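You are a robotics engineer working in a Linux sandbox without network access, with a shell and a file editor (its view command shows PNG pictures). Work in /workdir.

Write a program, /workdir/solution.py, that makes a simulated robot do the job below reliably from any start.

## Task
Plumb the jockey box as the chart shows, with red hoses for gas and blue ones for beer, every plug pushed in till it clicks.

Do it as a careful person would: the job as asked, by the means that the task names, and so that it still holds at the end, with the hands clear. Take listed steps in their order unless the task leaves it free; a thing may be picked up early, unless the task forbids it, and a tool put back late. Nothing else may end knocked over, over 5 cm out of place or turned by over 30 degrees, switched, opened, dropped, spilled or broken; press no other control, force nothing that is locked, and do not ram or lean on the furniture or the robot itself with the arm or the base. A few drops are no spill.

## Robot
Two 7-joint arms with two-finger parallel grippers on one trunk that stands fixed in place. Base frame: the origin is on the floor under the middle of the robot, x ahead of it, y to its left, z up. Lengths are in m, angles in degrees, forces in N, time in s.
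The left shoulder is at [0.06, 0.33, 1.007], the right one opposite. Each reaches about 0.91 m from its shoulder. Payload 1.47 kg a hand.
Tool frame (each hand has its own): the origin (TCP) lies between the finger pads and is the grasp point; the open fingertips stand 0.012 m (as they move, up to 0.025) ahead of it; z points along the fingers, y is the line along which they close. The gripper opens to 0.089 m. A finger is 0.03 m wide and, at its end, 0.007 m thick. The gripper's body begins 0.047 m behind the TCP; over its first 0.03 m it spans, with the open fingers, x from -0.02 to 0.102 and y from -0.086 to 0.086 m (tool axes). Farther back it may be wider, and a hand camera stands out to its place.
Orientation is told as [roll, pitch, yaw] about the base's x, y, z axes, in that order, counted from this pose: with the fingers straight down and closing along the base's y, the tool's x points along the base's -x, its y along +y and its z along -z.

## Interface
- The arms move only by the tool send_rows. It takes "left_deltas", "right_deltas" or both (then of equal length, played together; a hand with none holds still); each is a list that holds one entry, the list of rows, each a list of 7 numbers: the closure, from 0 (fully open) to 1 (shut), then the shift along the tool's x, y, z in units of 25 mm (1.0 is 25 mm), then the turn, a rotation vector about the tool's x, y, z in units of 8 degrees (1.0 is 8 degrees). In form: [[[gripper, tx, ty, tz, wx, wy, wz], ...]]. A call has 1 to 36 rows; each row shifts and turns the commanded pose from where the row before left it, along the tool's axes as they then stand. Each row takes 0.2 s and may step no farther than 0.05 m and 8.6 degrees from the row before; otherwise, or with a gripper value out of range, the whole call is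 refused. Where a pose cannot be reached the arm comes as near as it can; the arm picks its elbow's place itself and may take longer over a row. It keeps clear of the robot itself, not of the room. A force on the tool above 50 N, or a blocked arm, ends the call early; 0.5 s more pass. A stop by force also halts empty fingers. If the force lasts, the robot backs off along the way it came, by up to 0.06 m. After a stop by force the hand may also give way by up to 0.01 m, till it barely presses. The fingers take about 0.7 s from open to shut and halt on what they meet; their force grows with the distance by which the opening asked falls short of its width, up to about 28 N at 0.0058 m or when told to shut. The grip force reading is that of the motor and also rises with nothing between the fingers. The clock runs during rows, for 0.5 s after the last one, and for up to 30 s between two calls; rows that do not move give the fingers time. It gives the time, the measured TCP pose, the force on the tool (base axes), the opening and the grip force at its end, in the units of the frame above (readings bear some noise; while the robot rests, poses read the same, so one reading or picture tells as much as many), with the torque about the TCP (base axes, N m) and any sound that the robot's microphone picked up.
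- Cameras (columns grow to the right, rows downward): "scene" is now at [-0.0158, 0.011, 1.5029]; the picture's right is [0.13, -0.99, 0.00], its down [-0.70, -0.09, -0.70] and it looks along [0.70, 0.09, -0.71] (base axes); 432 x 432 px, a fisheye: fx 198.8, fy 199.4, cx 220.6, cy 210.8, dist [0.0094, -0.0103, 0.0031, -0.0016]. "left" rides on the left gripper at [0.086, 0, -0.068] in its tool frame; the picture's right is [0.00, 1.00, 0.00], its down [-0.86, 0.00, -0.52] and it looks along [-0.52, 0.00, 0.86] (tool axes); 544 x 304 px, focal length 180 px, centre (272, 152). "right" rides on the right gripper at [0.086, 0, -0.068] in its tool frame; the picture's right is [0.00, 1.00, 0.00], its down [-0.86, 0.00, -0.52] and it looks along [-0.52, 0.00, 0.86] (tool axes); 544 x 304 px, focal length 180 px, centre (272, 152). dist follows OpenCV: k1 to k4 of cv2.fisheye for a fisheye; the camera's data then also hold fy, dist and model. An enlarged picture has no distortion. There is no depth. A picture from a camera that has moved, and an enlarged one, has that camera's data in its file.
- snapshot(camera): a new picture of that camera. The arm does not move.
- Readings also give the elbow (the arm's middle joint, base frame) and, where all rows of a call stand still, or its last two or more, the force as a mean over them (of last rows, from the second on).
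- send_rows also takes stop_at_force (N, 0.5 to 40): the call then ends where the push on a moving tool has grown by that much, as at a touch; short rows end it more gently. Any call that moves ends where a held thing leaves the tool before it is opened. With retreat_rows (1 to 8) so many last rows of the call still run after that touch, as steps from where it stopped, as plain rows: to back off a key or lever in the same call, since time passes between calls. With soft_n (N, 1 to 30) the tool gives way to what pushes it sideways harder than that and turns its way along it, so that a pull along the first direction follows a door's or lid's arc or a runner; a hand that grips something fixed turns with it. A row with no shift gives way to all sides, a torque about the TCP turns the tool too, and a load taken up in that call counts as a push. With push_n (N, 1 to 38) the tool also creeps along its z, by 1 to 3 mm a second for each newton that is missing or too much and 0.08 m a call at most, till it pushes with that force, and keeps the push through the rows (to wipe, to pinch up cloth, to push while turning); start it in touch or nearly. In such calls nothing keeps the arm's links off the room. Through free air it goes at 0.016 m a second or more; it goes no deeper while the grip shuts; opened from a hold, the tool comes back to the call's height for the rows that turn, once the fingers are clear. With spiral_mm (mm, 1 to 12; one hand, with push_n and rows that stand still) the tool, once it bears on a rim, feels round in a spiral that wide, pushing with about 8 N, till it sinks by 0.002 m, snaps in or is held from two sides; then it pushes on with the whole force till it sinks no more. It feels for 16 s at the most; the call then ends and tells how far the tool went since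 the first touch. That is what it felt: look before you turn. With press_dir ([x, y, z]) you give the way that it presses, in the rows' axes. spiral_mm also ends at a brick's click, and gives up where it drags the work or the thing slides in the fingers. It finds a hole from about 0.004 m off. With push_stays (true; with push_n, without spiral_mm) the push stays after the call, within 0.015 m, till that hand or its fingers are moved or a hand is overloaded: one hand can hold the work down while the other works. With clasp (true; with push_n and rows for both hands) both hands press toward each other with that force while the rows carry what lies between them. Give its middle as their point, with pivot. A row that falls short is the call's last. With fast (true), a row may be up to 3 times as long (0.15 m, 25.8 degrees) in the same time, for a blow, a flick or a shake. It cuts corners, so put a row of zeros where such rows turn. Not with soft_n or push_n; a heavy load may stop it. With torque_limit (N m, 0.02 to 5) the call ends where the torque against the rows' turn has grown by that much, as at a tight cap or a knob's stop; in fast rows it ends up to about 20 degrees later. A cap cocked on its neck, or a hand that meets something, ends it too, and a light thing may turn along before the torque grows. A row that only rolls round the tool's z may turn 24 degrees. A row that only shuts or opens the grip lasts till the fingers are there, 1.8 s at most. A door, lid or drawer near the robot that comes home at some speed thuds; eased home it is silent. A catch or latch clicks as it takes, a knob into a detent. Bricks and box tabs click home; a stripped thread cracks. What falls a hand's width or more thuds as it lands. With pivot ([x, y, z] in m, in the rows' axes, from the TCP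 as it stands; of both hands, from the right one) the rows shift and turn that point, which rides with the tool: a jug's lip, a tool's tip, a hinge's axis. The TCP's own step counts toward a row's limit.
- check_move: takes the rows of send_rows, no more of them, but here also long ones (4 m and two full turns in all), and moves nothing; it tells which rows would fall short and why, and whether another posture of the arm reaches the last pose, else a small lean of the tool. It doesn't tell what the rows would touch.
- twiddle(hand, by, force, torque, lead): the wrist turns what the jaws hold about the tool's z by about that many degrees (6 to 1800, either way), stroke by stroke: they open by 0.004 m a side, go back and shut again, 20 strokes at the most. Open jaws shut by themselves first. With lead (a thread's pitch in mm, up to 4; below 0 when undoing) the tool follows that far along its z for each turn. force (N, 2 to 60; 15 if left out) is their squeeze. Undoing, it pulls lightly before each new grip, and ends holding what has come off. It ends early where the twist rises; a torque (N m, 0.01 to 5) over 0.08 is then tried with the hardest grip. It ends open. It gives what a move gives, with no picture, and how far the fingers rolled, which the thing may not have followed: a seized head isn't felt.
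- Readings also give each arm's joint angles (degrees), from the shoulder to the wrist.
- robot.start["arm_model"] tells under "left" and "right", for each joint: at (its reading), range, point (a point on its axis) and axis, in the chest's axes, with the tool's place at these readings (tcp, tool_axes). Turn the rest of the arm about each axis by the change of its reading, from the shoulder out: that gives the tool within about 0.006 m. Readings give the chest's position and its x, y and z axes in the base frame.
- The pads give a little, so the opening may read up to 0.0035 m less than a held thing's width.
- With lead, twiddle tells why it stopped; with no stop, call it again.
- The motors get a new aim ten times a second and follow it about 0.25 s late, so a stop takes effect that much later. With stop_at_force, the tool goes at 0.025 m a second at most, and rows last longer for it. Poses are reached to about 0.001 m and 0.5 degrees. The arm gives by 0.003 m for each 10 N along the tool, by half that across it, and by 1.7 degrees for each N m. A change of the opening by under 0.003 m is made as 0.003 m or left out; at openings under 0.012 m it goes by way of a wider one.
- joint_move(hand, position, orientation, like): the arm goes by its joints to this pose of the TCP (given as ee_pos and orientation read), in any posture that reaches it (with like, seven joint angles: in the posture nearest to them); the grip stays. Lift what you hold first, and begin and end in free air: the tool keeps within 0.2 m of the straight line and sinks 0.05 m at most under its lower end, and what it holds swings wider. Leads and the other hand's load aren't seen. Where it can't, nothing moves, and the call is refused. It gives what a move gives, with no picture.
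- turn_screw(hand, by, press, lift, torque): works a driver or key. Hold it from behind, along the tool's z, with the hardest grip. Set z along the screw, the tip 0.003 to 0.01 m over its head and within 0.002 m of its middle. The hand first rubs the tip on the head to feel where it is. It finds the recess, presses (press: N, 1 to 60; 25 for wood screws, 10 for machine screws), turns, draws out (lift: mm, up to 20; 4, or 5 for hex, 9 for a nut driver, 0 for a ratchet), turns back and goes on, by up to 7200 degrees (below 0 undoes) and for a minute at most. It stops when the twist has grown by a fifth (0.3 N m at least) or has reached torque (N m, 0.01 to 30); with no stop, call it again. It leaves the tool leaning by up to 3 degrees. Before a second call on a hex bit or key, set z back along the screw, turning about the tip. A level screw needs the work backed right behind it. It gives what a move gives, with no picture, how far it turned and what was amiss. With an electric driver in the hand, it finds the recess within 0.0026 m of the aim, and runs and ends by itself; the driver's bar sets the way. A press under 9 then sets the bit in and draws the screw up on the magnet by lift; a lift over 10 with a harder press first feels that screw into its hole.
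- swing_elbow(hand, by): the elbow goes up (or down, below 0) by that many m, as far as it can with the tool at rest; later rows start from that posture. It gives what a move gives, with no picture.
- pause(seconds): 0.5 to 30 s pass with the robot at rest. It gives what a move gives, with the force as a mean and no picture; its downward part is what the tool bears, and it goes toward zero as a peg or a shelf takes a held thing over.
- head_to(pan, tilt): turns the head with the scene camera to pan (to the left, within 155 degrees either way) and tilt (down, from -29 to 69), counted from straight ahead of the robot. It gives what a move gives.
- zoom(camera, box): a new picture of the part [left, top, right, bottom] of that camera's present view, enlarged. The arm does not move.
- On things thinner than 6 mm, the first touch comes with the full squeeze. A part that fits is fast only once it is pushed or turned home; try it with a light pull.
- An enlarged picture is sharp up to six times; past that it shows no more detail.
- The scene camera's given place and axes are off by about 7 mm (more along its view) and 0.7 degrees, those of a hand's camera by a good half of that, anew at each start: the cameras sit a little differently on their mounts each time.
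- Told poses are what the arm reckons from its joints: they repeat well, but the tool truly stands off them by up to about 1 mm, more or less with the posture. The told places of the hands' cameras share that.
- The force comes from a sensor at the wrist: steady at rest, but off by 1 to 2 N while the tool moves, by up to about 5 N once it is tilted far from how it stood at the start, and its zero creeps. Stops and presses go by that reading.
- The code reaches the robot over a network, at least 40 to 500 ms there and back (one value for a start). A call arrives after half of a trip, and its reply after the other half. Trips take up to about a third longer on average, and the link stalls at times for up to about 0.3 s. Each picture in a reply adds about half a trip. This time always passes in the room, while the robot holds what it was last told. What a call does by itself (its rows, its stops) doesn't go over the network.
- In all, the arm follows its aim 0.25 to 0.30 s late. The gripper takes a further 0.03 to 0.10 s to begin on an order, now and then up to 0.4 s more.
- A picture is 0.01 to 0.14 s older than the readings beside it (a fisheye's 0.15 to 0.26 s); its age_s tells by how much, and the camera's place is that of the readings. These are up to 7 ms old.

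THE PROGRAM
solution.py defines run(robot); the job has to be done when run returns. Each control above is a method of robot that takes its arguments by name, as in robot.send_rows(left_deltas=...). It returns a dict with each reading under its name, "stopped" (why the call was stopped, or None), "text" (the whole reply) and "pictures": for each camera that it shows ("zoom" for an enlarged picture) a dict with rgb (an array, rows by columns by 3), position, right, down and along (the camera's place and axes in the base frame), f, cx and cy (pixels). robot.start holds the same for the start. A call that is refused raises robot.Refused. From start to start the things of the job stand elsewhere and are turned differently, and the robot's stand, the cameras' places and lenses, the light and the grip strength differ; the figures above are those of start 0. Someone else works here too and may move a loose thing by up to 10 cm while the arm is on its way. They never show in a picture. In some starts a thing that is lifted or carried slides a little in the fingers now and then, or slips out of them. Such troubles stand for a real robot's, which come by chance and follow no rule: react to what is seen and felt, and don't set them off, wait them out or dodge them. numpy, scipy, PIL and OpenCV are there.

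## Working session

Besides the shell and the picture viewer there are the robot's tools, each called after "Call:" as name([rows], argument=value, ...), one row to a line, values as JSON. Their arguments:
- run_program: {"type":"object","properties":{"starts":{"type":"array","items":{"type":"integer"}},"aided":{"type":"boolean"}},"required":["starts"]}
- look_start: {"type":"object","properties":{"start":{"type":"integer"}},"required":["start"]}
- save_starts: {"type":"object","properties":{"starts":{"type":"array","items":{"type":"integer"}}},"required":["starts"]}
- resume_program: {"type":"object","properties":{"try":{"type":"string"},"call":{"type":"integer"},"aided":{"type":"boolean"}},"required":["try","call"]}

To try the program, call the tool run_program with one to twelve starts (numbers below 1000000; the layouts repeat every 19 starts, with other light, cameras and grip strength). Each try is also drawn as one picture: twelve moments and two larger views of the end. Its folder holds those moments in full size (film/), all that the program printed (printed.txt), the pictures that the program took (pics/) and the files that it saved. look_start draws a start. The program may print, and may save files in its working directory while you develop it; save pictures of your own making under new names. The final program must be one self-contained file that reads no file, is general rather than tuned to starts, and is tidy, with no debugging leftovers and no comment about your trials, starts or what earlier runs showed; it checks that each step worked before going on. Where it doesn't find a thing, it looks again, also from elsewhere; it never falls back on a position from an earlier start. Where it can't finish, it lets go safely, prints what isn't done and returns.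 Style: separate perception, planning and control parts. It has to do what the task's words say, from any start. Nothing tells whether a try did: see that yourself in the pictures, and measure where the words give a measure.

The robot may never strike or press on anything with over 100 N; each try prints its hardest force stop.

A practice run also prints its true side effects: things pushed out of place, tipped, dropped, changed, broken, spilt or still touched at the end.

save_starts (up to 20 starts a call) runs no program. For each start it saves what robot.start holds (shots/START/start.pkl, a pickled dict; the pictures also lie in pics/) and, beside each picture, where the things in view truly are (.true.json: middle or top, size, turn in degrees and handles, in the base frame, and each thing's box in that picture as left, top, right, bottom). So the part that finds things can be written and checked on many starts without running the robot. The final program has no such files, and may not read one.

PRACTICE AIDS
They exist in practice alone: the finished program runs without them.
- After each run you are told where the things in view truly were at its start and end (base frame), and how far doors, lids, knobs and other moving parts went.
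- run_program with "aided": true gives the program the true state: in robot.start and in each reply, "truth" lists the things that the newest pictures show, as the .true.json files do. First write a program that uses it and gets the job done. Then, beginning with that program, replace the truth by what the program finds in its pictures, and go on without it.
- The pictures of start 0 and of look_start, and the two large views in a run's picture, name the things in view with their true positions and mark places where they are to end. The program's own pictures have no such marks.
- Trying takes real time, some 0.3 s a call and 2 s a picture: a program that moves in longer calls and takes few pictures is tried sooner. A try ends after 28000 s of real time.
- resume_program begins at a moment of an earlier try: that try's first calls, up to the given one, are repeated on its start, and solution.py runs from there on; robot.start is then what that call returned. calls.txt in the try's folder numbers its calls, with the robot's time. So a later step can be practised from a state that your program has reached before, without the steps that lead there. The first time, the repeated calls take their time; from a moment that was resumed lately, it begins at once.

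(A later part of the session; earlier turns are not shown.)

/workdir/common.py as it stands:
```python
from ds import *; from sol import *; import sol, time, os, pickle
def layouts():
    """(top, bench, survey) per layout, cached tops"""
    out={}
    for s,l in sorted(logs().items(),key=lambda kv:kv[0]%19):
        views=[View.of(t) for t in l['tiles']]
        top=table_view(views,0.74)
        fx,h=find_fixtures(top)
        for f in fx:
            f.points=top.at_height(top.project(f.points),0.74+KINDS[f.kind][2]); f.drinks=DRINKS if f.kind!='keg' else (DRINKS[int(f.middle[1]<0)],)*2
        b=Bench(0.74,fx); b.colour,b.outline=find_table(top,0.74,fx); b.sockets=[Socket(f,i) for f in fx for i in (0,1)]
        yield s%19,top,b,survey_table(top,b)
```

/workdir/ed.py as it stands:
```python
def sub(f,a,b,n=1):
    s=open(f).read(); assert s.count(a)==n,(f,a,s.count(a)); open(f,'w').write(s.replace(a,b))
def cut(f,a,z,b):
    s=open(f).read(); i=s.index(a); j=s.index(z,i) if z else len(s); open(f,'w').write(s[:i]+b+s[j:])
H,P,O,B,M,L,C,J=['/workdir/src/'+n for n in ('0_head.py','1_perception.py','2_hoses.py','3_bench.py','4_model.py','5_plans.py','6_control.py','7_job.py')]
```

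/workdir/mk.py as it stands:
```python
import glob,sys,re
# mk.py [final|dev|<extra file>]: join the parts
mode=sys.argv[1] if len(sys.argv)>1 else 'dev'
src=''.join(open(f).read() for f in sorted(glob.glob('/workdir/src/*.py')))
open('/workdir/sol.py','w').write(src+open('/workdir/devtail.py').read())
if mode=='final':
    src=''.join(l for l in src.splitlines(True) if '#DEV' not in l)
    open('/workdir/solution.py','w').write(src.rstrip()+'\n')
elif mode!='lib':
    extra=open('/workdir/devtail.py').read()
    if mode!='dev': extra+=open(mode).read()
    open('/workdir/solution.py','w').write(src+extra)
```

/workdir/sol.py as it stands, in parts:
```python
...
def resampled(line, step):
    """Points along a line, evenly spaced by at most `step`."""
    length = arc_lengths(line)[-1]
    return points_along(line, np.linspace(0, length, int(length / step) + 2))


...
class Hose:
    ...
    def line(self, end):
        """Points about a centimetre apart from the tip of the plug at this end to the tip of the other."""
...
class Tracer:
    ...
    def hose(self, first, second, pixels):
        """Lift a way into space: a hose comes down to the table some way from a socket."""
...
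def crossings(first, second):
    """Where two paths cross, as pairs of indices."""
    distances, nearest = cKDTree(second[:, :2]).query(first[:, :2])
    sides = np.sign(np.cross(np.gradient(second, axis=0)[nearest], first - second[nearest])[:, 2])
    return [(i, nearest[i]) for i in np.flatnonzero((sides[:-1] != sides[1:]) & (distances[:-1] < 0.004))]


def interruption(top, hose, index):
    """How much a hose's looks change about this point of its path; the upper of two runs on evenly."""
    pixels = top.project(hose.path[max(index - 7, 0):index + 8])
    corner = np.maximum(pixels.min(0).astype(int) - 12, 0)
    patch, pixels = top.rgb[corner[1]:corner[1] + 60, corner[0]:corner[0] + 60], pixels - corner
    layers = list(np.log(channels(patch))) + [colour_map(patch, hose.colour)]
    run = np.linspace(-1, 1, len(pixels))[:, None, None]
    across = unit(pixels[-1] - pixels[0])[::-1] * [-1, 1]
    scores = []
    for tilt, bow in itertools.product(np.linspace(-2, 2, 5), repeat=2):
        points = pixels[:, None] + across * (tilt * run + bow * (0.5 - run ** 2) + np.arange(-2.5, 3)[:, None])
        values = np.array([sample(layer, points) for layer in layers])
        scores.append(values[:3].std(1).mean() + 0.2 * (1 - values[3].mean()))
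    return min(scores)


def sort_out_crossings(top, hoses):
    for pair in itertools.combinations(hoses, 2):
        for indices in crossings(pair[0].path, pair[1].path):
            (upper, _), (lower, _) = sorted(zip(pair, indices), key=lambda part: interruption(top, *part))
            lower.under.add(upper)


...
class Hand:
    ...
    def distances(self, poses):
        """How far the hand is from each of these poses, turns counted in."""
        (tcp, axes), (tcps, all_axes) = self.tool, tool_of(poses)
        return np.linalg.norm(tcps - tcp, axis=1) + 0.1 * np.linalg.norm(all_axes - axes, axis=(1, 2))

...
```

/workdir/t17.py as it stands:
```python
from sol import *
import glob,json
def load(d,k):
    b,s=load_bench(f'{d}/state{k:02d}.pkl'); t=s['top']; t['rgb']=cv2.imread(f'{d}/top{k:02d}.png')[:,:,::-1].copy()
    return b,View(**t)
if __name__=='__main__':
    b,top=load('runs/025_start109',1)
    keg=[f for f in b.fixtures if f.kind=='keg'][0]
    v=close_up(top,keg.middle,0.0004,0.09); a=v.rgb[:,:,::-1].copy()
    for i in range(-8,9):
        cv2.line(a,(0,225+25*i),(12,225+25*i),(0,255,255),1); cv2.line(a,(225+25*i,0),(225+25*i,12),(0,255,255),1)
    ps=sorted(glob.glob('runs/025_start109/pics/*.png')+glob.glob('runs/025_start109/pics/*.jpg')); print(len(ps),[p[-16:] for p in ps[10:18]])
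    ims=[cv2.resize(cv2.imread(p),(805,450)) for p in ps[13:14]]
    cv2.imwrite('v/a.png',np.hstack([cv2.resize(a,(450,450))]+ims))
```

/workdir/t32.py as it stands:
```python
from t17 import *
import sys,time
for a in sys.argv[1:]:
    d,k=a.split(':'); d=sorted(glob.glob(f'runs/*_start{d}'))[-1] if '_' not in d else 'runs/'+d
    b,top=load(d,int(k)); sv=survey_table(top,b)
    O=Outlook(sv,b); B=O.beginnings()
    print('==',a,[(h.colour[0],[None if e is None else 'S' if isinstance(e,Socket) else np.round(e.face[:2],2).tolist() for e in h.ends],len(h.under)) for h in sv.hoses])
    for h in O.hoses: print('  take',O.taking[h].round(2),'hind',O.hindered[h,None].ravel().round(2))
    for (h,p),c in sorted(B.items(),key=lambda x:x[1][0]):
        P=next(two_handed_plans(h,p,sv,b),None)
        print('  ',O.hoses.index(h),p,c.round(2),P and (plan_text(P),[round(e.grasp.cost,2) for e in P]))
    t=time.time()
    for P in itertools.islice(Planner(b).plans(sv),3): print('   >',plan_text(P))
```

View /workdir/v/a.png

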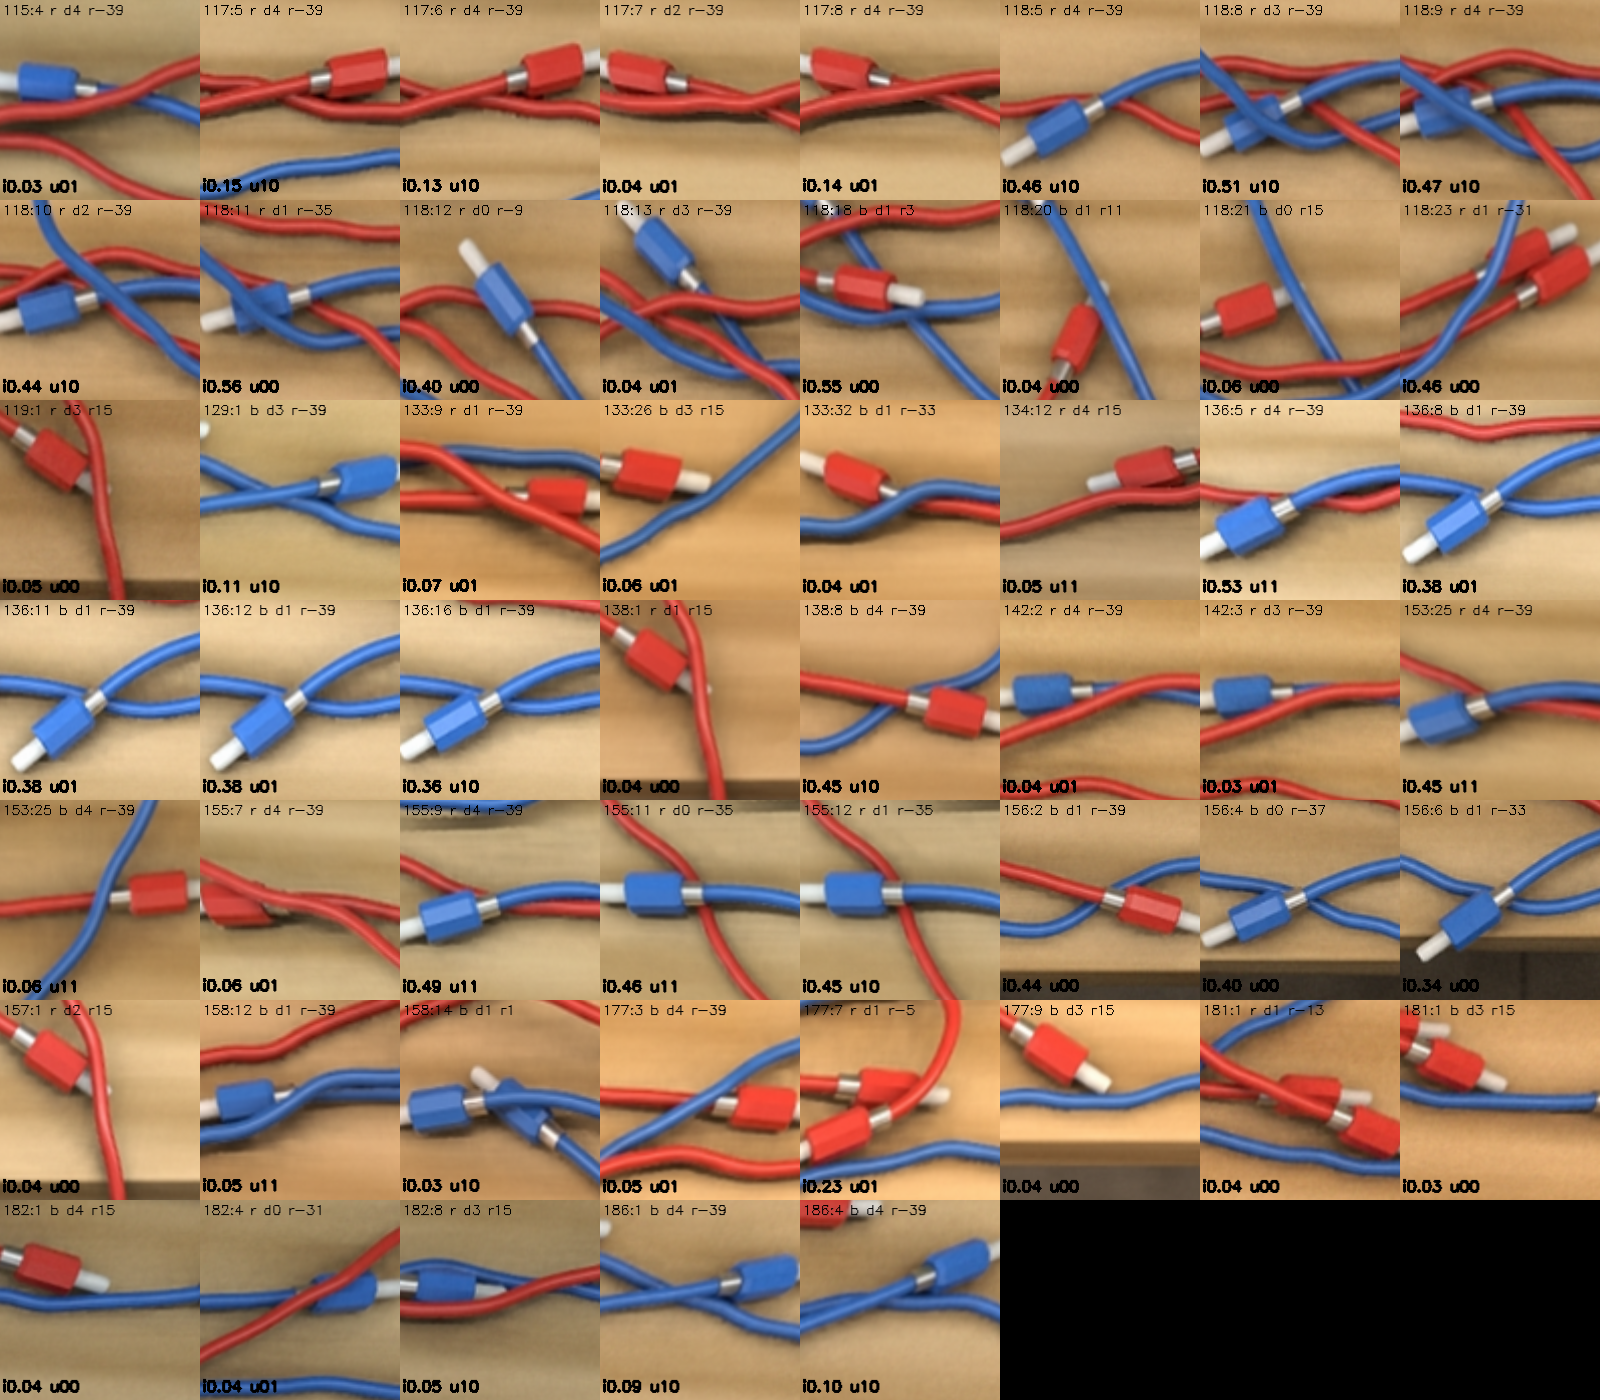

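```bash
cd /workdir && cat > e9.py <<'E'
from ed import *
sub(O,'''    """Where two paths cross, as pairs of indices."""
''','''    """The points at which two lines cross."""
    first, second = resampled(first, 0.002), resampled(second, 0.002)
''')
sub(O,"    return [(i, nearest[i]) for i in np.flatnonzero((sides[:-1] != sides[1:]) & (distances[:-1] < 0.004))]","    return list(first[:-1][(sides[:-1] != sides[1:]) & (distances[:-1] < 0.004)])")
sub(O,'''def interruption(top, hose, index):
    """How much a hose's looks change about this point of its path; the upper of two runs on evenly."""
''','''def interruption(top, hose, point):
    """How much a hose's looks change about this point; the upper of two runs on evenly. A plug counts as halfway between."""
    index = np.linalg.norm((hose.path - point)[:, :2], axis=1).argmin()
    if not 1 < index < len(hose.path) - 2:
        return 0.28
''')
sub(O,'''        for indices in crossings(pair[0].path, pair[1].path):
            (upper, _), (lower, _) = sorted(zip(pair, indices), key=lambda part: interruption(top, *part))
''','''        for point in crossings(*(hose.line(hose.ends[0])[2:-2] for hose in pair)):
            upper, lower = sorted(pair, key=lambda hose: interruption(top, hose, point))
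''')
E
python e9.py && python mk.py lib && python t32.py 036_start177:2 036_start177:3 036_start177:4 036_start177:5 036_start172:8 036_start186:8 036_start182:1 035_start156:2 2>&1 | grep -v "^  take\|^   [0-9]" | cut -c1-250
```

```text
== 036_start177:2 [('r', [[0.45, -0.32], [0.4, 0.38]], 0), ('r', [[0.47, 0.4], [0.56, -0.3]], 1), ('b', [[0.57, -0.15], [0.53, 0.56]], 0), ('b', [[0.51, 0.24], [0.47, -0.47]], 0)]
   > L b(0.51,0.22,89) o27 -> (0.39,0.16,93) & R b(0.47,-0.45,-93) o32 -> (0.42,-0.52,-87)
   > L b(0.51,0.22,269 flip) o27 -> (0.39,0.16,273) & R b(0.47,-0.45,-93) o32 -> (0.42,-0.52,-87)
   > L b(0.51,0.22,89) o27 -> (0.39,0.16,93) & R b(0.47,-0.45,-273 flip) o32 -> (0.42,-0.52,-267)
== 036_start177:3 [('r', [[0.4, 0.38], [0.45, -0.32]], 1), ('r', [[0.38, 0.2], [0.42, -0.51]], 1), ('b', [[0.57, -0.15], [0.53, 0.56]], 0), ('b', [[0.48, 0.12], [0.49, -0.56]], 1)]
   > L b(0.47,0.10,74) o32 -> (0.46,0.37,93)
   > L b(0.47,0.10,74) o32 -> (0.46,0.35,93)
   > L b(0.47,0.10,254 flip) o32 -> (0.46,0.37,273)
== 036_start177:4 [('r', [[0.44, -0.14], None], 1), ('r', [[0.4, 0.38], [0.45, -0.32]], 1), ('b', [[0.57, -0.15], [0.53, 0.56]], 0), ('b', [[0.52, -0.15], [0.41, 0.55]], 1)]
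   > L r hose0.26(0.36,0.22,179) o26 -> (0.47,0.24,84)
   > L r hose0.26(0.36,0.22,179,r-11) o18 -> (0.47,0.24,84)
   > L r hose0.26(0.36,0.22,179,r11) o18 -> (0.47,0.24,84)
== 036_start177:5 [('r', [[0.44, -0.14], None], 1), ('r', [[0.4, 0.38], [0.45, -0.32]], 1), ('b', [[0.52, -0.15], [0.41, 0.55]], 1), ('b', [[0.39, 0.17], [0.42, -0.54]], 0)]
   > L r hose0.26(0.36,0.22,179) o26 -> (0.51,0.21,78)
   > L r hose0.26(0.36,0.22,179) o26 -> (0.50,0.21,79)
   > L r hose0.26(0.36,0.22,179,r-11) o18 -> (0.51,0.21,78)
== 036_start172:8 [('r', [[0.24, -0.11], [0.34, 0.59]], 0)]
   > R r hose0.04(0.26,-0.05,-112 HI) o26 -> (0.31,-0.28,-92)
   > R r hose0.04(0.26,-0.05,-112 HI) o26 -> (0.31,-0.34,-92)
   > R r hose0.04(0.26,-0.05,-292 flip HI) o26 -> (0.31,-0.28,-272)
== 036_start186:8 [('r', [[0.28, 0.11], [0.32, -0.6]], 0), ('b', [[0.42, 0.11], [0.45, -0.58]], 1), ('b', [[0.32, 0.47], [0.39, -0.24]], 0)]
   > L b(0.42,0.10,80) o32 -> (0.40,0.27,90)
   > L b(0.42,0.10,80) o32 -> (0.37,0.31,94)
   > L b(0.42,0.10,80) o32 -> (0.40,0.31,91)
== 036_start182:1 [('r', [[0.39, -0.31], [0.42, 0.4]], 0), ('r', [[0.31, -0.29], [0.34, 0.4]], 1), ('b', [[0.36, 0.21], [0.35, -0.48]], 1), ('b', [[0.31, -0.39], [0.29, 0.32]], 1)]
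   > L r(0.42,0.38,88,r-17) o27 -> (0.41,0.47,90)
   > L r(0.42,0.38,88,r-17) o27 -> (0.42,0.49,88)
   > L r(0.42,0.38,88,r-17) o27 -> (0.41,0.51,90)
== 035_start156:2 [('r', [[0.22, -0.2], [0.41, 0.48]], 0), ('r', [[0.4, 0.29], [0.42, -0.42]], 1), ('b', [[0.28, 0.17], [0.27, -0.53]], 1), ('b', [[0.44, 0.12], [0.42, -0.57]], 0)]
   > L b(0.44,0.10,84,r-24) o27 -> (0.36,0.10,90) & R b(0.42,-0.56,-101) o32 -> (0.36,-0.58,-90)
   > L b(0.44,0.10,264,r24 flip) o27 -> (0.36,0.10,270) & R b(0.42,-0.56,-101) o32 -> (0.36,-0.58,-90)
   > L b(0.44,0.10,84,r-24) o27 -> (0.36,0.10,90) & R b(0.42,-0.56,-281 flip) o32 -> (0.36,-0.58,-270)
```

```bash
cd /workdir && timeout 570 python t16.py new 2>&1 | sort -n | cut -c1-420
```

```text
0 4s L r(.60,.47 HI)>(.48,.55) {b(0.58,0.35)=0.45,0.34/0.45} [reg-c x0.54] {b(0.49,0.43)=0.49,0.55/0.49} {r(0.54,0.43)=0.57,0.43/0.50} [box-s x0.45] {r(0.57,0.43)=0.45,0.37/0.48} RELAY L r(0.45,0.37,93) o32 -> reg-stout@-0 & R r(0.48,-0.31,-87) o32 -> (0.45,-0.19,-105)
1 5s R r(.38,-.09 TIP)>(.31,-.39) {r(0.44,0.48)=0.34,0.61/0.30} {b(0.49,0.28)=0.38,0.52/0.31} [reg-c x0.38] [box-s x0.36] [box-c x0.34] [reg-s x0.32]
2 5s R r(.50,-.30)>(.46,-.45) {b(0.53,0.18)=0.50,0.13/0.50} R b(.37,-.42 HI)>(.36,-.63) [reg-c x0.47] [box-s x0.51] [reg-s x0.41] [box-c x0.36]
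3 5s L r(.50,.37)>(.57,.53) {r(0.58,0.53)=0.36,0.10/0.36} L r(.52,.28 HI)>(.39,.43) L b(.46,.35)>(.39,.33) [box-s x0.45] {r(0.38,0.43)=0.37,0.19/0.41} [box-c x0.45] [reg-c x0.39] [reg-s x0.35]
4 5s {b(0.44,0.11)=0.25,0.49/0.32} {r(0.40,0.28)=0.40,0.07/0.33} L r(.31,.26 HI)>(.49,.49) L b(.25,.49)>(.39,.47) L b(.27,.16 HI)>(.28,.21) [reg-c x0.37] [box-s x0.27] {r(0.49,0.49)=0.27,0.46/0.27} [box-c x0.32] [reg-s x0.27]
5 5s R r hose.06(.31,-.23)>(.38,-.27) {r(0.48,0.27)=0.34,0.55/0.34} {b(0.46,0.20)=0.46,0.13/0.56} [reg-c x0.44] [reg-s x0.34] {b(0.46,0.13)=0.34,0.19/0.37} {b(0.36,0.16)=0.39,0.13/0.42} [box-s x0.41] {b(0.34,0.19)=0.34,0.46/0.37} [box-c x0.36]
6 5s L b(.55,.18,r-24 TIP HI)>(.53,.55) {b(0.53,0.55)=0.38,0.13/0.38} {b(0.50,0.21)=0.45,0.25/0.48} [reg-c x0.50] [box-s x0.47] [reg-s x0.42] [box-c x0.38]
7 5s L r(.55,.47)>(.55,.53) {r(0.48,0.49)=0.40,0.19/0.43} {b(0.51,0.38)=0.45,0.31/0.52} [reg-c x0.55] [box-s x0.49] [box-c x0.44] [reg-s x0.42]
8 6s {r(0.39,0.31)=0.29,0.19/0.33} {r(0.36,0.45)=0.29,0.46/0.35} {b(0.25,0.26)=0.27,0.10/0.27} [box-s x0.37] [reg-c x0.32] [reg-s x0.30] [box-c x0.28]
9 6s {b(0.26,0.20)=0.25,0.07/0.29} {b(0.34,0.24)=0.36,0.25/0.36} L r(.39,.35 HI)>(.22,.51) [reg-c x0.31] [box-s x0.35] [reg-s x0.31] [box-c x0.27]
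10 5s L r(.42,.32 flip HI)>(.26,.45) R b(.39,-.58 HI)>(.40,-.65) {r(0.26,0.45)=0.24,0.13/0.24} {b(0.26,0.25)=0.27,0.22/0.27} [box-s x0.40] [reg-c x0.35] [box-c x0.27] [reg-s x0.24]
11 5s L r(.42,.38,r-17)>(.41,.47) L b(.35,.19)>(.29,.53) {b(0.29,0.53)=0.26,0.13/0.26} [box-s x0.29] {r(0.34,0.37)=0.27,0.22/0.34} [reg-c x0.40] [reg-s x0.31] [box-c x0.26]
12 5s R r(.57,-.13,r9 TIP HI)>(.45,-.51) {r(0.57,0.16)=0.52,0.52/0.52} [box-s x0.48] [reg-c x0.53] R r(.44,-.31)>(.45,-.43) [box-c x0.40] [reg-s x0.41]
13 5s {r(0.40,0.19)=0.24,0.07/0.24} {b(0.36,0.16)=0.28,0.46/0.31} [box-s x0.29] {r(0.24,0.07)=0.27,0.07/0.27} [reg-c x0.33] [box-c x0.29] [reg-s x0.27]
14 6s L b(.50,.23,r-24 TIP HI)>(.30,.63) {b(0.30,0.63)=0.29,0.16/0.33} {r(0.49,0.41)=0.44,0.40/0.44} {b(0.32,0.25)=0.33,0.55/0.33} [reg-c x0.45] [reg-s x0.38] [box-s x0.31] [box-c x0.33]
15 5s {r(0.48,0.35)=0.32,0.31/0.32} R b(.33,-.57)>(.49,-.55) [reg-c x0.38] L b(.30,.19)>(.36,.29) [box-s x0.42] {b(0.37,0.29)=0.30,0.40/0.30} L b(.30,.40 HI)>(.29,.45) [reg-s x0.32] [box-c x0.29]
16 5s {b(0.39,0.34)=0.43,0.58/0.40} {r(0.53,0.38)=0.51,0.49/0.54} R b(.48,-.39 HI)>(.47,-.47) [reg-c x0.53] [box-s x0.47] [reg-s x0.44] [box-c x0.42]
17 5s L r(.45,.39,r-9 HI)>(.44,.61) {r(0.44,0.61)=0.33,0.19/0.33} L b(.41,.36)>(.32,.55) [box-s x0.36] [reg-c x0.40] [box-c x0.31] [reg-s x0.34]
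18 5s {r(0.40,0.42)=0.26,0.49/0.26} {r(0.40,0.60)=0.34,0.61/0.44} [reg-c x0.40] [box-s x0.35] [box-c x0.30] [reg-s x0.26]
```

```bash
cd /workdir && python mk.py dev && cp -r src src_v8
```

```text
(no output)
```

Call:
run_program(starts=[192,197,203,206,207,204,196,191,201,205,193,195])

```text
start 192: the program ran to its end; ended at 3034 s after 1112 calls; force stops 0; side effects: none; picture: runs/037_start192/film.png
truly, at the start (base frame, m): blue hose middle [0.357, -0.087, 0.744]; blue hose plug middle [0.347, 0.259, 0.748], turned 180.0 degrees; blue hose plug middle [0.365, -0.432, 0.748], turned 177.0 degrees; red hose middle [0.396, 0.034, 0.744]; red hose plug middle [0.369, 0.379, 0.748], turned -178.0 degrees; red hose plug middle [0.424, -0.31, 0.748], turned -178.0 degrees; blue hose middle [0.496, -0.144, 0.746]; blue hose plug middle [0.518, 0.194, 0.748], turned -91.0 degrees; blue hose plug middle [0.497, -0.482, 0.748], turned -155.0 degrees; red hose middle [0.478, 0.038, 0.746]; red hose plug middle [0.475, 0.383, 0.748], turned -166.0 degrees; red hose plug middle [0.491, -0.307, 0.748], turned -154.0 degrees
truly, at the end (base frame, m): blue hose middle [0.478, -0.291, 0.862]; blue hose plug middle [0.557, -0.162, 0.8], turned -80.0 degrees; blue hose plug middle [0.628, -0.389, 0.917], turned -120.0 degrees; red hose middle [0.54, -0.151, 0.85]; red hose plug middle [0.591, 0.058, 0.792], turned -80.0 degrees; red hose plug middle [0.623, -0.337, 0.917], turned -120.0 degrees; blue hose middle [0.488, 0.095, 0.848]; blue hose plug middle [0.615, 0.254, 0.917], turned -30.0 degrees; blue hose plug middle [0.559, -0.093, 0.8], turned -124.0 degrees; red hose middle [0.481, 0.257, 0.81]; red hose plug middle [0.616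, 0.306, 0.917], turned -60.0 degrees; red hose plug middle [0.583, 0.121, 0.792], turned 158.0 degrees
the hose could not be lifted; trying again
All four hoses are plugged in, each plug with a click.

start 197: the program ran to its end; ended at 1585 s after 646 calls; force stops 0; side effects: none; picture: runs/037_start197/film.png
truly, at the start (base frame, m): blue hose middle [0.435, -0.003, 0.744]; blue hose plug middle [0.401, 0.342, 0.748], turned 173.0 degrees; blue hose plug middle [0.467, -0.346, 0.748], turned -174.0 degrees; red hose middle [0.475, 0.15, 0.744]; red hose plug middle [0.47, 0.495, 0.748], turned 166.0 degrees; red hose plug middle [0.483, -0.196, 0.748], turned 157.0 degrees; blue hose middle [0.508, 0.038, 0.744]; blue hose plug middle [0.499, 0.384, 0.748], turned -180.0 degrees; blue hose plug middle [0.515, -0.307, 0.748], turned 178.0 degrees; red hose middle [0.542, 0.129, 0.744]; red hose plug middle [0.542, 0.474, 0.748], turned 178.0 degrees; red hose plug middle [0.543, -0.217, 0.748], turned 178.0 degrees
truly, at the end (base frame, m): blue hose middle [0.571, 0.194, 0.833]; blue hose plug middle [0.655, 0.357, 0.917], turned -60.0 degrees; blue hose plug middle [0.617, -0.006, 0.8], turned 157.0 degrees; red hose middle [0.514, 0.369, 0.857]; red hose plug middle [0.658, 0.409, 0.917], turned -60.0 degrees; red hose plug middle [0.623, 0.242, 0.792], turned -97.0 degrees; blue hose middle [0.519, -0.197, 0.862]; blue hose plug middle [0.619, -0.075, 0.8], turned 89.0 degrees; blue hose plug middle [0.657, -0.293, 0.917], turned -120.0 degrees; red hose middle [0.559, -0.024, 0.863]; red hose plug middle [0.615, 0.178, 0.792], turned -23.0 degrees; red hose plug middle [0.659, -0.241, 0.917], turned -120.0 degrees
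the fingertips did not come down on the table; trying again
All four hoses are plugged in, each plug with a click.

start 203: the program ran to its end; ended at 1153 s after 480 calls; force stops 0; side effects: none; picture: runs/037_start203/film.png
truly, at the start (base frame, m): blue hose middle [0.288, -0.192, 0.744]; blue hose plug middle [0.265, 0.153, 0.748], turned -178.0 degrees; blue hose plug middle [0.308, -0.537, 0.748], turned -180.0 degrees; red hose middle [0.334, 0.018, 0.744]; red hose plug middle [0.329, 0.364, 0.748], turned 174.0 degrees; red hose plug middle [0.34, -0.328, 0.748], turned 142.0 degrees; blue hose middle [0.383, -0.17, 0.744]; blue hose plug middle [0.36, 0.175, 0.748], turned 52.0 degrees; blue hose plug middle [0.391, -0.513, 0.748], turned 127.0 degrees; red hose middle [0.413, -0.13, 0.746]; red hose plug middle [0.401, 0.208, 0.748], turned -156.0 degrees; red hose plug middle [0.339, -0.464, 0.748], turned 170.0 degrees; twin gas regulator middle [0.576, 0.053, 0.873], turned -83.0 degrees; small stout keg middle [0.515, 0.23, 0.823], turned -90.0 degrees; jockey box middle [0.68, -0.188, 0.874], turned -94.0 degrees; plumbing chart middle [0.76, 0.23, 0.943], turned -91.0 degrees
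truly, at the end (base frame, m): blue hose middle [0.388, -0.331, 0.862]; blue hose plug middle [0.496, -0.211, 0.8], turned 82.0 degrees; blue hose plug middle [0.515, -0.451, 0.917], turned -120.0 degrees; red hose middle [0.451, -0.2, 0.845]; red hose plug middle [0.49, 0.011, 0.792], turned -34.0 degrees; red hose plug middle [0.515, -0.399, 0.917], turned -120.0 degrees; blue hose middle [0.423, 0.06, 0.844]; blue hose plug middle [0.515, 0.204, 0.917], turned -60.0 degrees; blue hose plug middle [0.5, -0.141, 0.8], turned 92.0 degrees; red hose middle [0.372, 0.19, 0.853]; red hose plug middle [0.515, 0.256, 0.917], turned -60.0 degrees; red hose plug middle [0.483, 0.074, 0.792], turned -112.0 degrees
All four hoses are plugged in, each plug with a click.

start 206: the program ran to its end; ended at 1337 s after 517 calls; force stops 0; side effects: none; picture: runs/037_start206/film.png
truly, at the start (base frame, m): blue hose middle [0.407, 0.032, 0.746]; blue hose plug middle [0.405, 0.359, 0.748], turned -36.0 degrees; blue hose plug middle [0.45, -0.297, 0.748], turned 81.0 degrees; red hose middle [0.446, 0.095, 0.744]; red hose plug middle [0.491, 0.436, 0.748], turned 165.0 degrees; red hose plug middle [0.392, -0.244, 0.748], turned -176.0 degrees; blue hose middle [0.489, -0.053, 0.744]; blue hose plug middle [0.489, 0.293, 0.748], turned 178.0 degrees; blue hose plug middle [0.487, -0.398, 0.748], turned 176.0 degrees; red hose middle [0.537, 0.053, 0.744]; red hose plug middle [0.54, 0.398, 0.748], turned 177.0 degrees; red hose plug middle [0.534, -0.293, 0.748], turned 177.0 degrees
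truly, at the end (base frame, m): blue hose middle [0.54, -0.21, 0.862]; blue hose plug middle [0.627, -0.08, 0.8], turned 3.0 degrees; blue hose plug middle [0.682, -0.308, 0.917], turned -120.0 degrees; red hose middle [0.512, 0.345, 0.858]; red hose plug middle [0.665, 0.406, 0.917], turned -60.0 degrees; red hose plug middle [0.616, 0.229, 0.792], turned -87.0 degrees; blue hose middle [0.56, 0.192, 0.836]; blue hose plug middle [0.665, 0.354, 0.917], turned -60.0 degrees; blue hose plug middle [0.625, -0.009, 0.8], turned -129.0 degrees; red hose middle [0.576, -0.049, 0.853]; red hose plug middle [0.621, 0.165, 0.792], turned -37.0 degrees; red hose plug middle [0.666, -0.258, 0.917], turned -120.0 degrees
All four hoses are plugged in, each plug with a click.

start 207: the program ran to its end; ended at 1289 s after 502 calls; force stops 0; side effects: none; picture: runs/037_start207/film.png
truly, at the start (base frame, m): blue hose middle [0.305, -0.047, 0.744]; blue hose plug middle [0.314, 0.299, 0.748], turned 177.0 degrees; blue hose plug middle [0.294, -0.392, 0.748], turned 175.0 degrees; red hose middle [0.395, 0.162, 0.746]; red hose plug middle [0.375, 0.501, 0.748], turned -18.0 degrees; red hose plug middle [0.448, -0.177, 0.748], turned 160.0 degrees; blue hose middle [0.374, 0.022, 0.744]; blue hose plug middle [0.4, 0.364, 0.748], turned -175.0 degrees; blue hose plug middle [0.368, -0.323, 0.748], turned -146.0 degrees; red hose middle [0.454, 0.051, 0.744]; red hose plug middle [0.444, 0.397, 0.748], turned 179.0 degrees; red hose plug middle [0.464, -0.294, 0.748], turned 179.0 degrees; small cider keg middle [0.565, -0.275, 0.823], turned -90.0 degrees; jockey box middle [0.721, -0.045, 0.874], turned -91.0 degrees; twin gas regulator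 middle [0.634, 0.194, 0.873], turned -99.0 degrees
truly, at the end (base frame, m): blue hose middle [0.433, -0.196, 0.861]; blue hose plug middle [0.538, -0.076, 0.8], turned -40.0 degrees; blue hose plug middle [0.565, -0.301, 0.917], turned -120.0 degrees; red hose middle [0.433, 0.365, 0.862]; red hose plug middle [0.576, 0.399, 0.917], turned -59.0 degrees; red hose plug middle [0.55, 0.24, 0.792], turned -100.0 degrees; blue hose middle [0.476, 0.195, 0.829]; blue hose plug middle [0.574, 0.347, 0.917], turned -59.0 degrees; blue hose plug middle [0.54, -0.006, 0.8], turned -148.0 degrees; red hose middle [0.507, -0.039, 0.831]; red hose plug middle [0.54, 0.177, 0.792], turned -23.0 degrees; red hose plug middle [0.565, -0.249, 0.917], turned -120.0 degrees
All four hoses are plugged in, each plug with a click.

start 204: the program ran to its end; ended at 1817 s after 760 calls; force stops 0; side effects: none; picture: runs/037_start204/film.png
truly, at the start (base frame, m): blue hose middle [0.334, -0.092, 0.744]; blue hose plug middle [0.314, 0.254, 0.748], turned -179.0 degrees; blue hose plug middle [0.35, -0.437, 0.748], turned 179.0 degrees; red hose middle [0.371, 0.06, 0.744]; red hose plug middle [0.369, 0.405, 0.748], turned 178.0 degrees; red hose plug middle [0.373, -0.286, 0.748], turned 178.0 degrees; blue hose middle [0.531, -0.109, 0.744]; blue hose plug middle [0.494, 0.235, 0.748], turned 177.0 degrees; blue hose plug middle [0.565, -0.452, 0.748], turned 9.0 degrees; red hose middle [0.469, 0.061, 0.744]; red hose plug middle [0.485, 0.406, 0.748], turned 175.0 degrees; red hose plug middle [0.454, -0.284, 0.748], turned 175.0 degrees; twin gas regulator middle [0.614, 0.211, 0.873], turned -89.0 degrees
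truly, at the end (base frame, m): blue hose middle [0.414, -0.183, 0.863]; blue hose plug middle [0.53, -0.074, 0.8], turned -10.0 degrees; blue hose plug middle [0.547, -0.26, 0.917], turned -119.0 degrees; red hose middle [0.435, 0.366, 0.852]; red hose plug middle [0.589, 0.407, 0.917], turned -60.0 degrees; red hose plug middle [0.523, 0.242, 0.792], turned -154.0 degrees; blue hose middle [0.487, 0.199, 0.836]; blue hose plug middle [0.593, 0.356, 0.917], turned -60.0 degrees; blue hose plug middle [0.526, -0.005, 0.8], turned -164.0 degrees; red hose middle [0.497, -0.032, 0.832]; red hose plug middle [0.524, 0.177, 0.792], turned 12.0 degrees; red hose plug middle [0.573, -0.216, 0.917], turned -120.0 degrees
the left hand was stopped on its way; trying again
the left hand was stopped on its way; trying again
the left hand was stopped on its way; trying again
the left hand was stopped on its way; trying again
the left hand was stopped on its way; trying again
the hose could not be lifted; trying again
All four hoses are plugged in, each plug with a click.

start 196: the program ran to its end; ended at 3300 s after 1487 calls; force stops 0; side effects: none; picture: runs/037_start196/film.png
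truly, at the start (base frame, m): blue hose middle [0.57, -0.147, 0.744]; blue hose plug middle [0.561, 0.199, 0.748], turned -171.0 degrees; blue hose plug middle [0.582, -0.493, 0.748], turned 8.0 degrees; red hose middle [0.434, 0.03, 0.744]; red hose plug middle [0.397, 0.373, 0.748], turned 166.0 degrees; red hose plug middle [0.449, -0.313, 0.748], turned 137.0 degrees; blue hose middle [0.488, -0.118, 0.746]; blue hose plug middle [0.509, 0.227, 0.749], turned -95.0 degrees; blue hose plug middle [0.468, -0.463, 0.748], turned 44.0 degrees; red hose middle [0.517, 0.05, 0.744]; red hose plug middle [0.47, 0.392, 0.748], turned -160.0 degrees; red hose plug middle [0.562, -0.293, 0.748], turned -164.0 degrees
truly, at the end (base frame, m): blue hose middle [0.554, 0.143, 0.834]; blue hose plug middle [0.66, 0.302, 0.917], turned -60.0 degrees; blue hose plug middle [0.614, -0.058, 0.8], turned -177.0 degrees; red hose middle [0.567, -0.089, 0.85]; red hose plug middle [0.592, 0.124, 0.792], turned 3.0 degrees; red hose plug middle [0.665, -0.299, 0.917], turned -121.0 degrees; blue hose middle [0.446, 0.404, 0.746]; blue hose plug middle [0.487, 0.704, 0.665], turned -137.0 degrees; blue hose plug middle [0.441, 0.06, 0.748], turned 13.0 degrees; red hose middle [0.505, 0.313, 0.854]; red hose plug middle [0.661, 0.354, 0.917], turned -60.0 degrees; red hose plug middle [0.591, 0.188, 0.792], turned -126.0 degrees
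the left hand was stopped on its way; trying again
the hose could not be lifted; trying again
The jockey box is not fully plumbed: no plug is in the blue cider socket of the box, the blue cider socket of the keg.

start 191: the program ran to its end; ended at 1578 s after 632 calls; force stops 0; side effects: none; picture: runs/037_start191/film.png
truly, at the start (base frame, m): blue hose middle [0.447, -0.043, 0.744]; blue hose plug middle [0.499, 0.298, 0.748], turned -174.0 degrees; blue hose plug middle [0.393, -0.384, 0.748], turned -172.0 degrees; red hose middle [0.457, 0.243, 0.744]; red hose plug middle [0.532, 0.582, 0.748], turned 152.0 degrees; red hose plug middle [0.392, -0.098, 0.748], turned 167.0 degrees; blue hose middle [0.364, 0.047, 0.744]; blue hose plug middle [0.419, 0.388, 0.748], turned 169.0 degrees; blue hose plug middle [0.308, -0.294, 0.748], turned 167.0 degrees; red hose middle [0.473, 0.157, 0.746]; red hose plug middle [0.446, 0.497, 0.748], turned -35.0 degrees; red hose plug middle [0.471, -0.182, 0.748], turned 174.0 degrees; small cider keg middle [0.576, -0.23, 0.823], turned -88.0 degrees
truly, at the end (base frame, m): blue hose middle [0.445, -0.151, 0.862]; blue hose plug middle [0.55, -0.028, 0.8], turned -72.0 degrees; blue hose plug middle [0.577, -0.255, 0.917], turned -121.0 degrees; red hose middle [0.511, 0.006, 0.832]; red hose plug middle [0.538, 0.224, 0.792], turned -60.0 degrees; red hose plug middle [0.575, -0.203, 0.917], turned -120.0 degrees; blue hose middle [0.485, 0.24, 0.834]; blue hose plug middle [0.554, 0.4, 0.917], turned -60.0 degrees; blue hose plug middle [0.547, 0.042, 0.8], turned -142.0 degrees; red hose middle [0.413, 0.403, 0.857]; red hose plug middle [0.549, 0.452, 0.917], turned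 -59.0 degrees; red hose plug middle [0.542, 0.288, 0.792], turned -96.0 degrees
the left hand was stopped on its way; trying again
the fingertips did not come down on the table; trying again
All four hoses are plugged in, each plug with a click.

start 201: the program ran to its end; ended at 2029 s after 833 calls; force stops 0; side effects: none; picture: runs/037_start201/film.png
truly, at the start (base frame, m): blue hose middle [0.295, -0.036, 0.744]; blue hose plug middle [0.287, 0.31, 0.748], turned 165.0 degrees; blue hose plug middle [0.309, -0.382, 0.748], turned 154.0 degrees; red hose middle [0.353, 0.048, 0.746]; red hose plug middle [0.339, 0.385, 0.748], turned 160.0 degrees; red hose plug middle [0.317, -0.282, 0.748], turned 48.0 degrees; blue hose middle [0.333, -0.136, 0.748]; blue hose plug middle [0.358, 0.198, 0.748], turned 145.0 degrees; blue hose plug middle [0.353, -0.475, 0.748], turned 2.0 degrees; red hose middle [0.404, 0.047, 0.744]; red hose plug middle [0.419, 0.392, 0.748], turned 175.0 degrees; red hose plug middle [0.389, -0.299, 0.748], turned 173.0 degrees; small cider keg middle [0.53, -0.325, 0.823], turned -83.0 degrees; twin gas regulator middle [0.578, 0.152, 0.873], turned -90.0 degrees; jockey box middle [0.673, -0.087, 0.874], turned -94.0 degrees
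truly, at the end (base frame, m): blue hose middle [0.396, -0.236, 0.861]; blue hose plug middle [0.489, -0.11, 0.8], turned -76.0 degrees; blue hose plug middle [0.533, -0.35, 0.917], turned -120.0 degrees; red hose middle [0.452, -0.094, 0.844]; red hose plug middle [0.488, 0.12, 0.792], turned -72.0 degrees; red hose plug middle [0.526, -0.299, 0.917], turned -121.0 degrees; blue hose middle [0.438, 0.166, 0.843]; blue hose plug middle [0.541, 0.316, 0.917], turned -60.0 degrees; blue hose plug middle [0.493, -0.04, 0.8], turned -156.0 degrees; red hose middle [0.382, 0.31, 0.854]; red hose plug middle [0.528, 0.366, 0.917], turned -60.0 degrees; red hose plug middle [0.488, 0.184, 0.792], turned -82.0 degrees
the left hand was stopped on its way; trying again
All four hoses are plugged in, each plug with a click.

start 205: the program ran to its end; ended at 1788 s after 743 calls; force stops 0; side effects: none; picture: runs/037_start205/film.png
truly, at the start (base frame, m): blue hose middle [0.326, -0.138, 0.745]; blue hose plug middle [0.295, 0.207, 0.748], turned 158.0 degrees; blue hose plug middle [0.368, -0.481, 0.749], turned -28.0 degrees; red hose middle [0.376, -0.032, 0.746]; red hose plug middle [0.359, 0.311, 0.748], turned -168.0 degrees; red hose plug middle [0.393, -0.375, 0.748], turned -3.0 degrees; blue hose middle [0.373, -0.239, 0.744]; blue hose plug middle [0.423, 0.1, 0.748], turned 158.0 degrees; blue hose plug middle [0.329, -0.579, 0.748], turned 175.0 degrees; red hose middle [0.467, 0.022, 0.744]; red hose plug middle [0.482, 0.367, 0.748], turned 175.0 degrees; red hose plug middle [0.453, -0.324, 0.748], turned 175.0 degrees; twin gas regulator middle [0.608, 0.056, 0.873], turned -91.0 degrees
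truly, at the end (base frame, m): blue hose middle [0.431, -0.348, 0.861]; blue hose plug middle [0.503, -0.216, 0.8], turned -84.0 degrees; blue hose plug middle [0.585, -0.437, 0.917], turned -120.0 degrees; red hose middle [0.473, -0.18, 0.855]; red hose plug middle [0.517, 0.025, 0.792], turned 12.0 degrees; red hose plug middle [0.58, -0.385, 0.917], turned -119.0 degrees; blue hose middle [0.457, 0.054, 0.836]; blue hose plug middle [0.574, 0.2, 0.917], turned -61.0 degrees; blue hose plug middle [0.502, -0.146, 0.8], turned 93.0 degrees; red hose middle [0.42, 0.207, 0.857]; red hose plug middle [0.575, 0.252, 0.917], turned -61.0 degrees; red hose plug middle [0.518, 0.089, 0.792], turned -150.0 degrees
All four hoses are plugged in, each plug with a click.

start 193: the program ran to its end; ended at 3330 s after 1285 calls; force stops 0; side effects: none; picture: runs/037_start193/film.png
truly, at the start (base frame, m): blue hose middle [0.45, -0.151, 0.746]; blue hose plug middle [0.383, 0.187, 0.748], turned -166.0 degrees; blue hose plug middle [0.518, -0.488, 0.748], turned 10.0 degrees; red hose middle [0.48, -0.036, 0.749]; red hose plug middle [0.523, 0.29, 0.749], turned -113.0 degrees; red hose plug middle [0.54, -0.37, 0.748], turned -149.0 degrees; blue hose middle [0.466, 0.008, 0.744]; blue hose plug middle [0.463, 0.354, 0.748], turned -173.0 degrees; blue hose plug middle [0.467, -0.337, 0.748], turned -172.0 degrees; red hose middle [0.505, 0.041, 0.744]; red hose plug middle [0.508, 0.381, 0.748], turned 167.0 degrees; red hose plug middle [0.516, -0.301, 0.749], turned 6.0 degrees; small cider keg middle [0.615, -0.325, 0.823], turned -90.0 degrees
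truly, at the end (base frame, m): blue hose middle [0.488, -0.232, 0.863]; blue hose plug middle [0.596, -0.111, 0.8], turned -56.0 degrees; blue hose plug middle [0.615, -0.351, 0.917], turned -120.0 degrees; red hose middle [0.509, 0.308, 0.851]; red hose plug middle [0.664, 0.348, 0.917], turned -60.0 degrees; red hose plug middle [0.592, 0.181, 0.792], turned -144.0 degrees; blue hose middle [0.548, 0.151, 0.84]; blue hose plug middle [0.656, 0.297, 0.917], turned -60.0 degrees; blue hose plug middle [0.602, -0.041, 0.8], turned 91.0 degrees; red hose middle [0.554, -0.094, 0.84]; red hose plug middle [0.592, 0.117, 0.792], turned -16.0 degrees; red hose plug middle [0.615, -0.299, 0.917], turned -120.0 degrees
All four hoses are plugged in, each plug with a click.

start 195: the program ran to its end; ended at 3117 s after 1199 calls; force stops 0; side effects: none; picture: runs/037_start195/film.png
truly, at the start (base frame, m): blue hose middle [0.424, -0.164, 0.744]; blue hose plug middle [0.359, 0.172, 0.748], turned -158.0 degrees; blue hose plug middle [0.492, -0.5, 0.748], turned -162.0 degrees; red hose middle [0.441, 0.119, 0.747]; red hose plug middle [0.496, 0.457, 0.748], turned 166.0 degrees; red hose plug middle [0.353, -0.204, 0.749], turned -124.0 degrees; blue hose middle [0.504, -0.123, 0.744]; blue hose plug middle [0.459, 0.216, 0.748], turned 132.0 degrees; blue hose plug middle [0.579, -0.459, 0.748], turned 25.0 degrees; red hose middle [0.45, -0.032, 0.748]; red hose plug middle [0.483, 0.291, 0.748], turned -180.0 degrees; red hose plug middle [0.259, -0.249, 0.707], turned -140.0 degrees
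truly, at the end (base frame, m): blue hose middle [0.49, 0.155, 0.823]; blue hose plug middle [0.606, 0.314, 0.917], turned -29.0 degrees; blue hose plug middle [0.559, -0.046, 0.799], turned -161.0 degrees; red hose middle [0.487, 0.227, 0.826]; red hose plug middle [0.605, 0.366, 0.917], turned -61.0 degrees; red hose plug middle [0.593, 0.188, 0.792], turned -75.0 degrees; blue hose middle [0.499, -0.252, 0.86]; blue hose plug middle [0.561, -0.116, 0.8], turned -63.0 degrees; blue hose plug middle [0.655, -0.344, 0.917], turned -120.0 degrees; red hose middle [0.358, 0.105, 0.697]; red hose plug middle [0.597, 0.125, 0.792], turned -133.0 degrees; red hose plug middle [0.273, 0.077, 0.434], turned 174.0 degrees
the red hose does not show where it was seen; trying again
the fingertips did not come down on the table; trying again
The jockey box is not fully plumbed: no plug is in the red cider socket of the keg.
```

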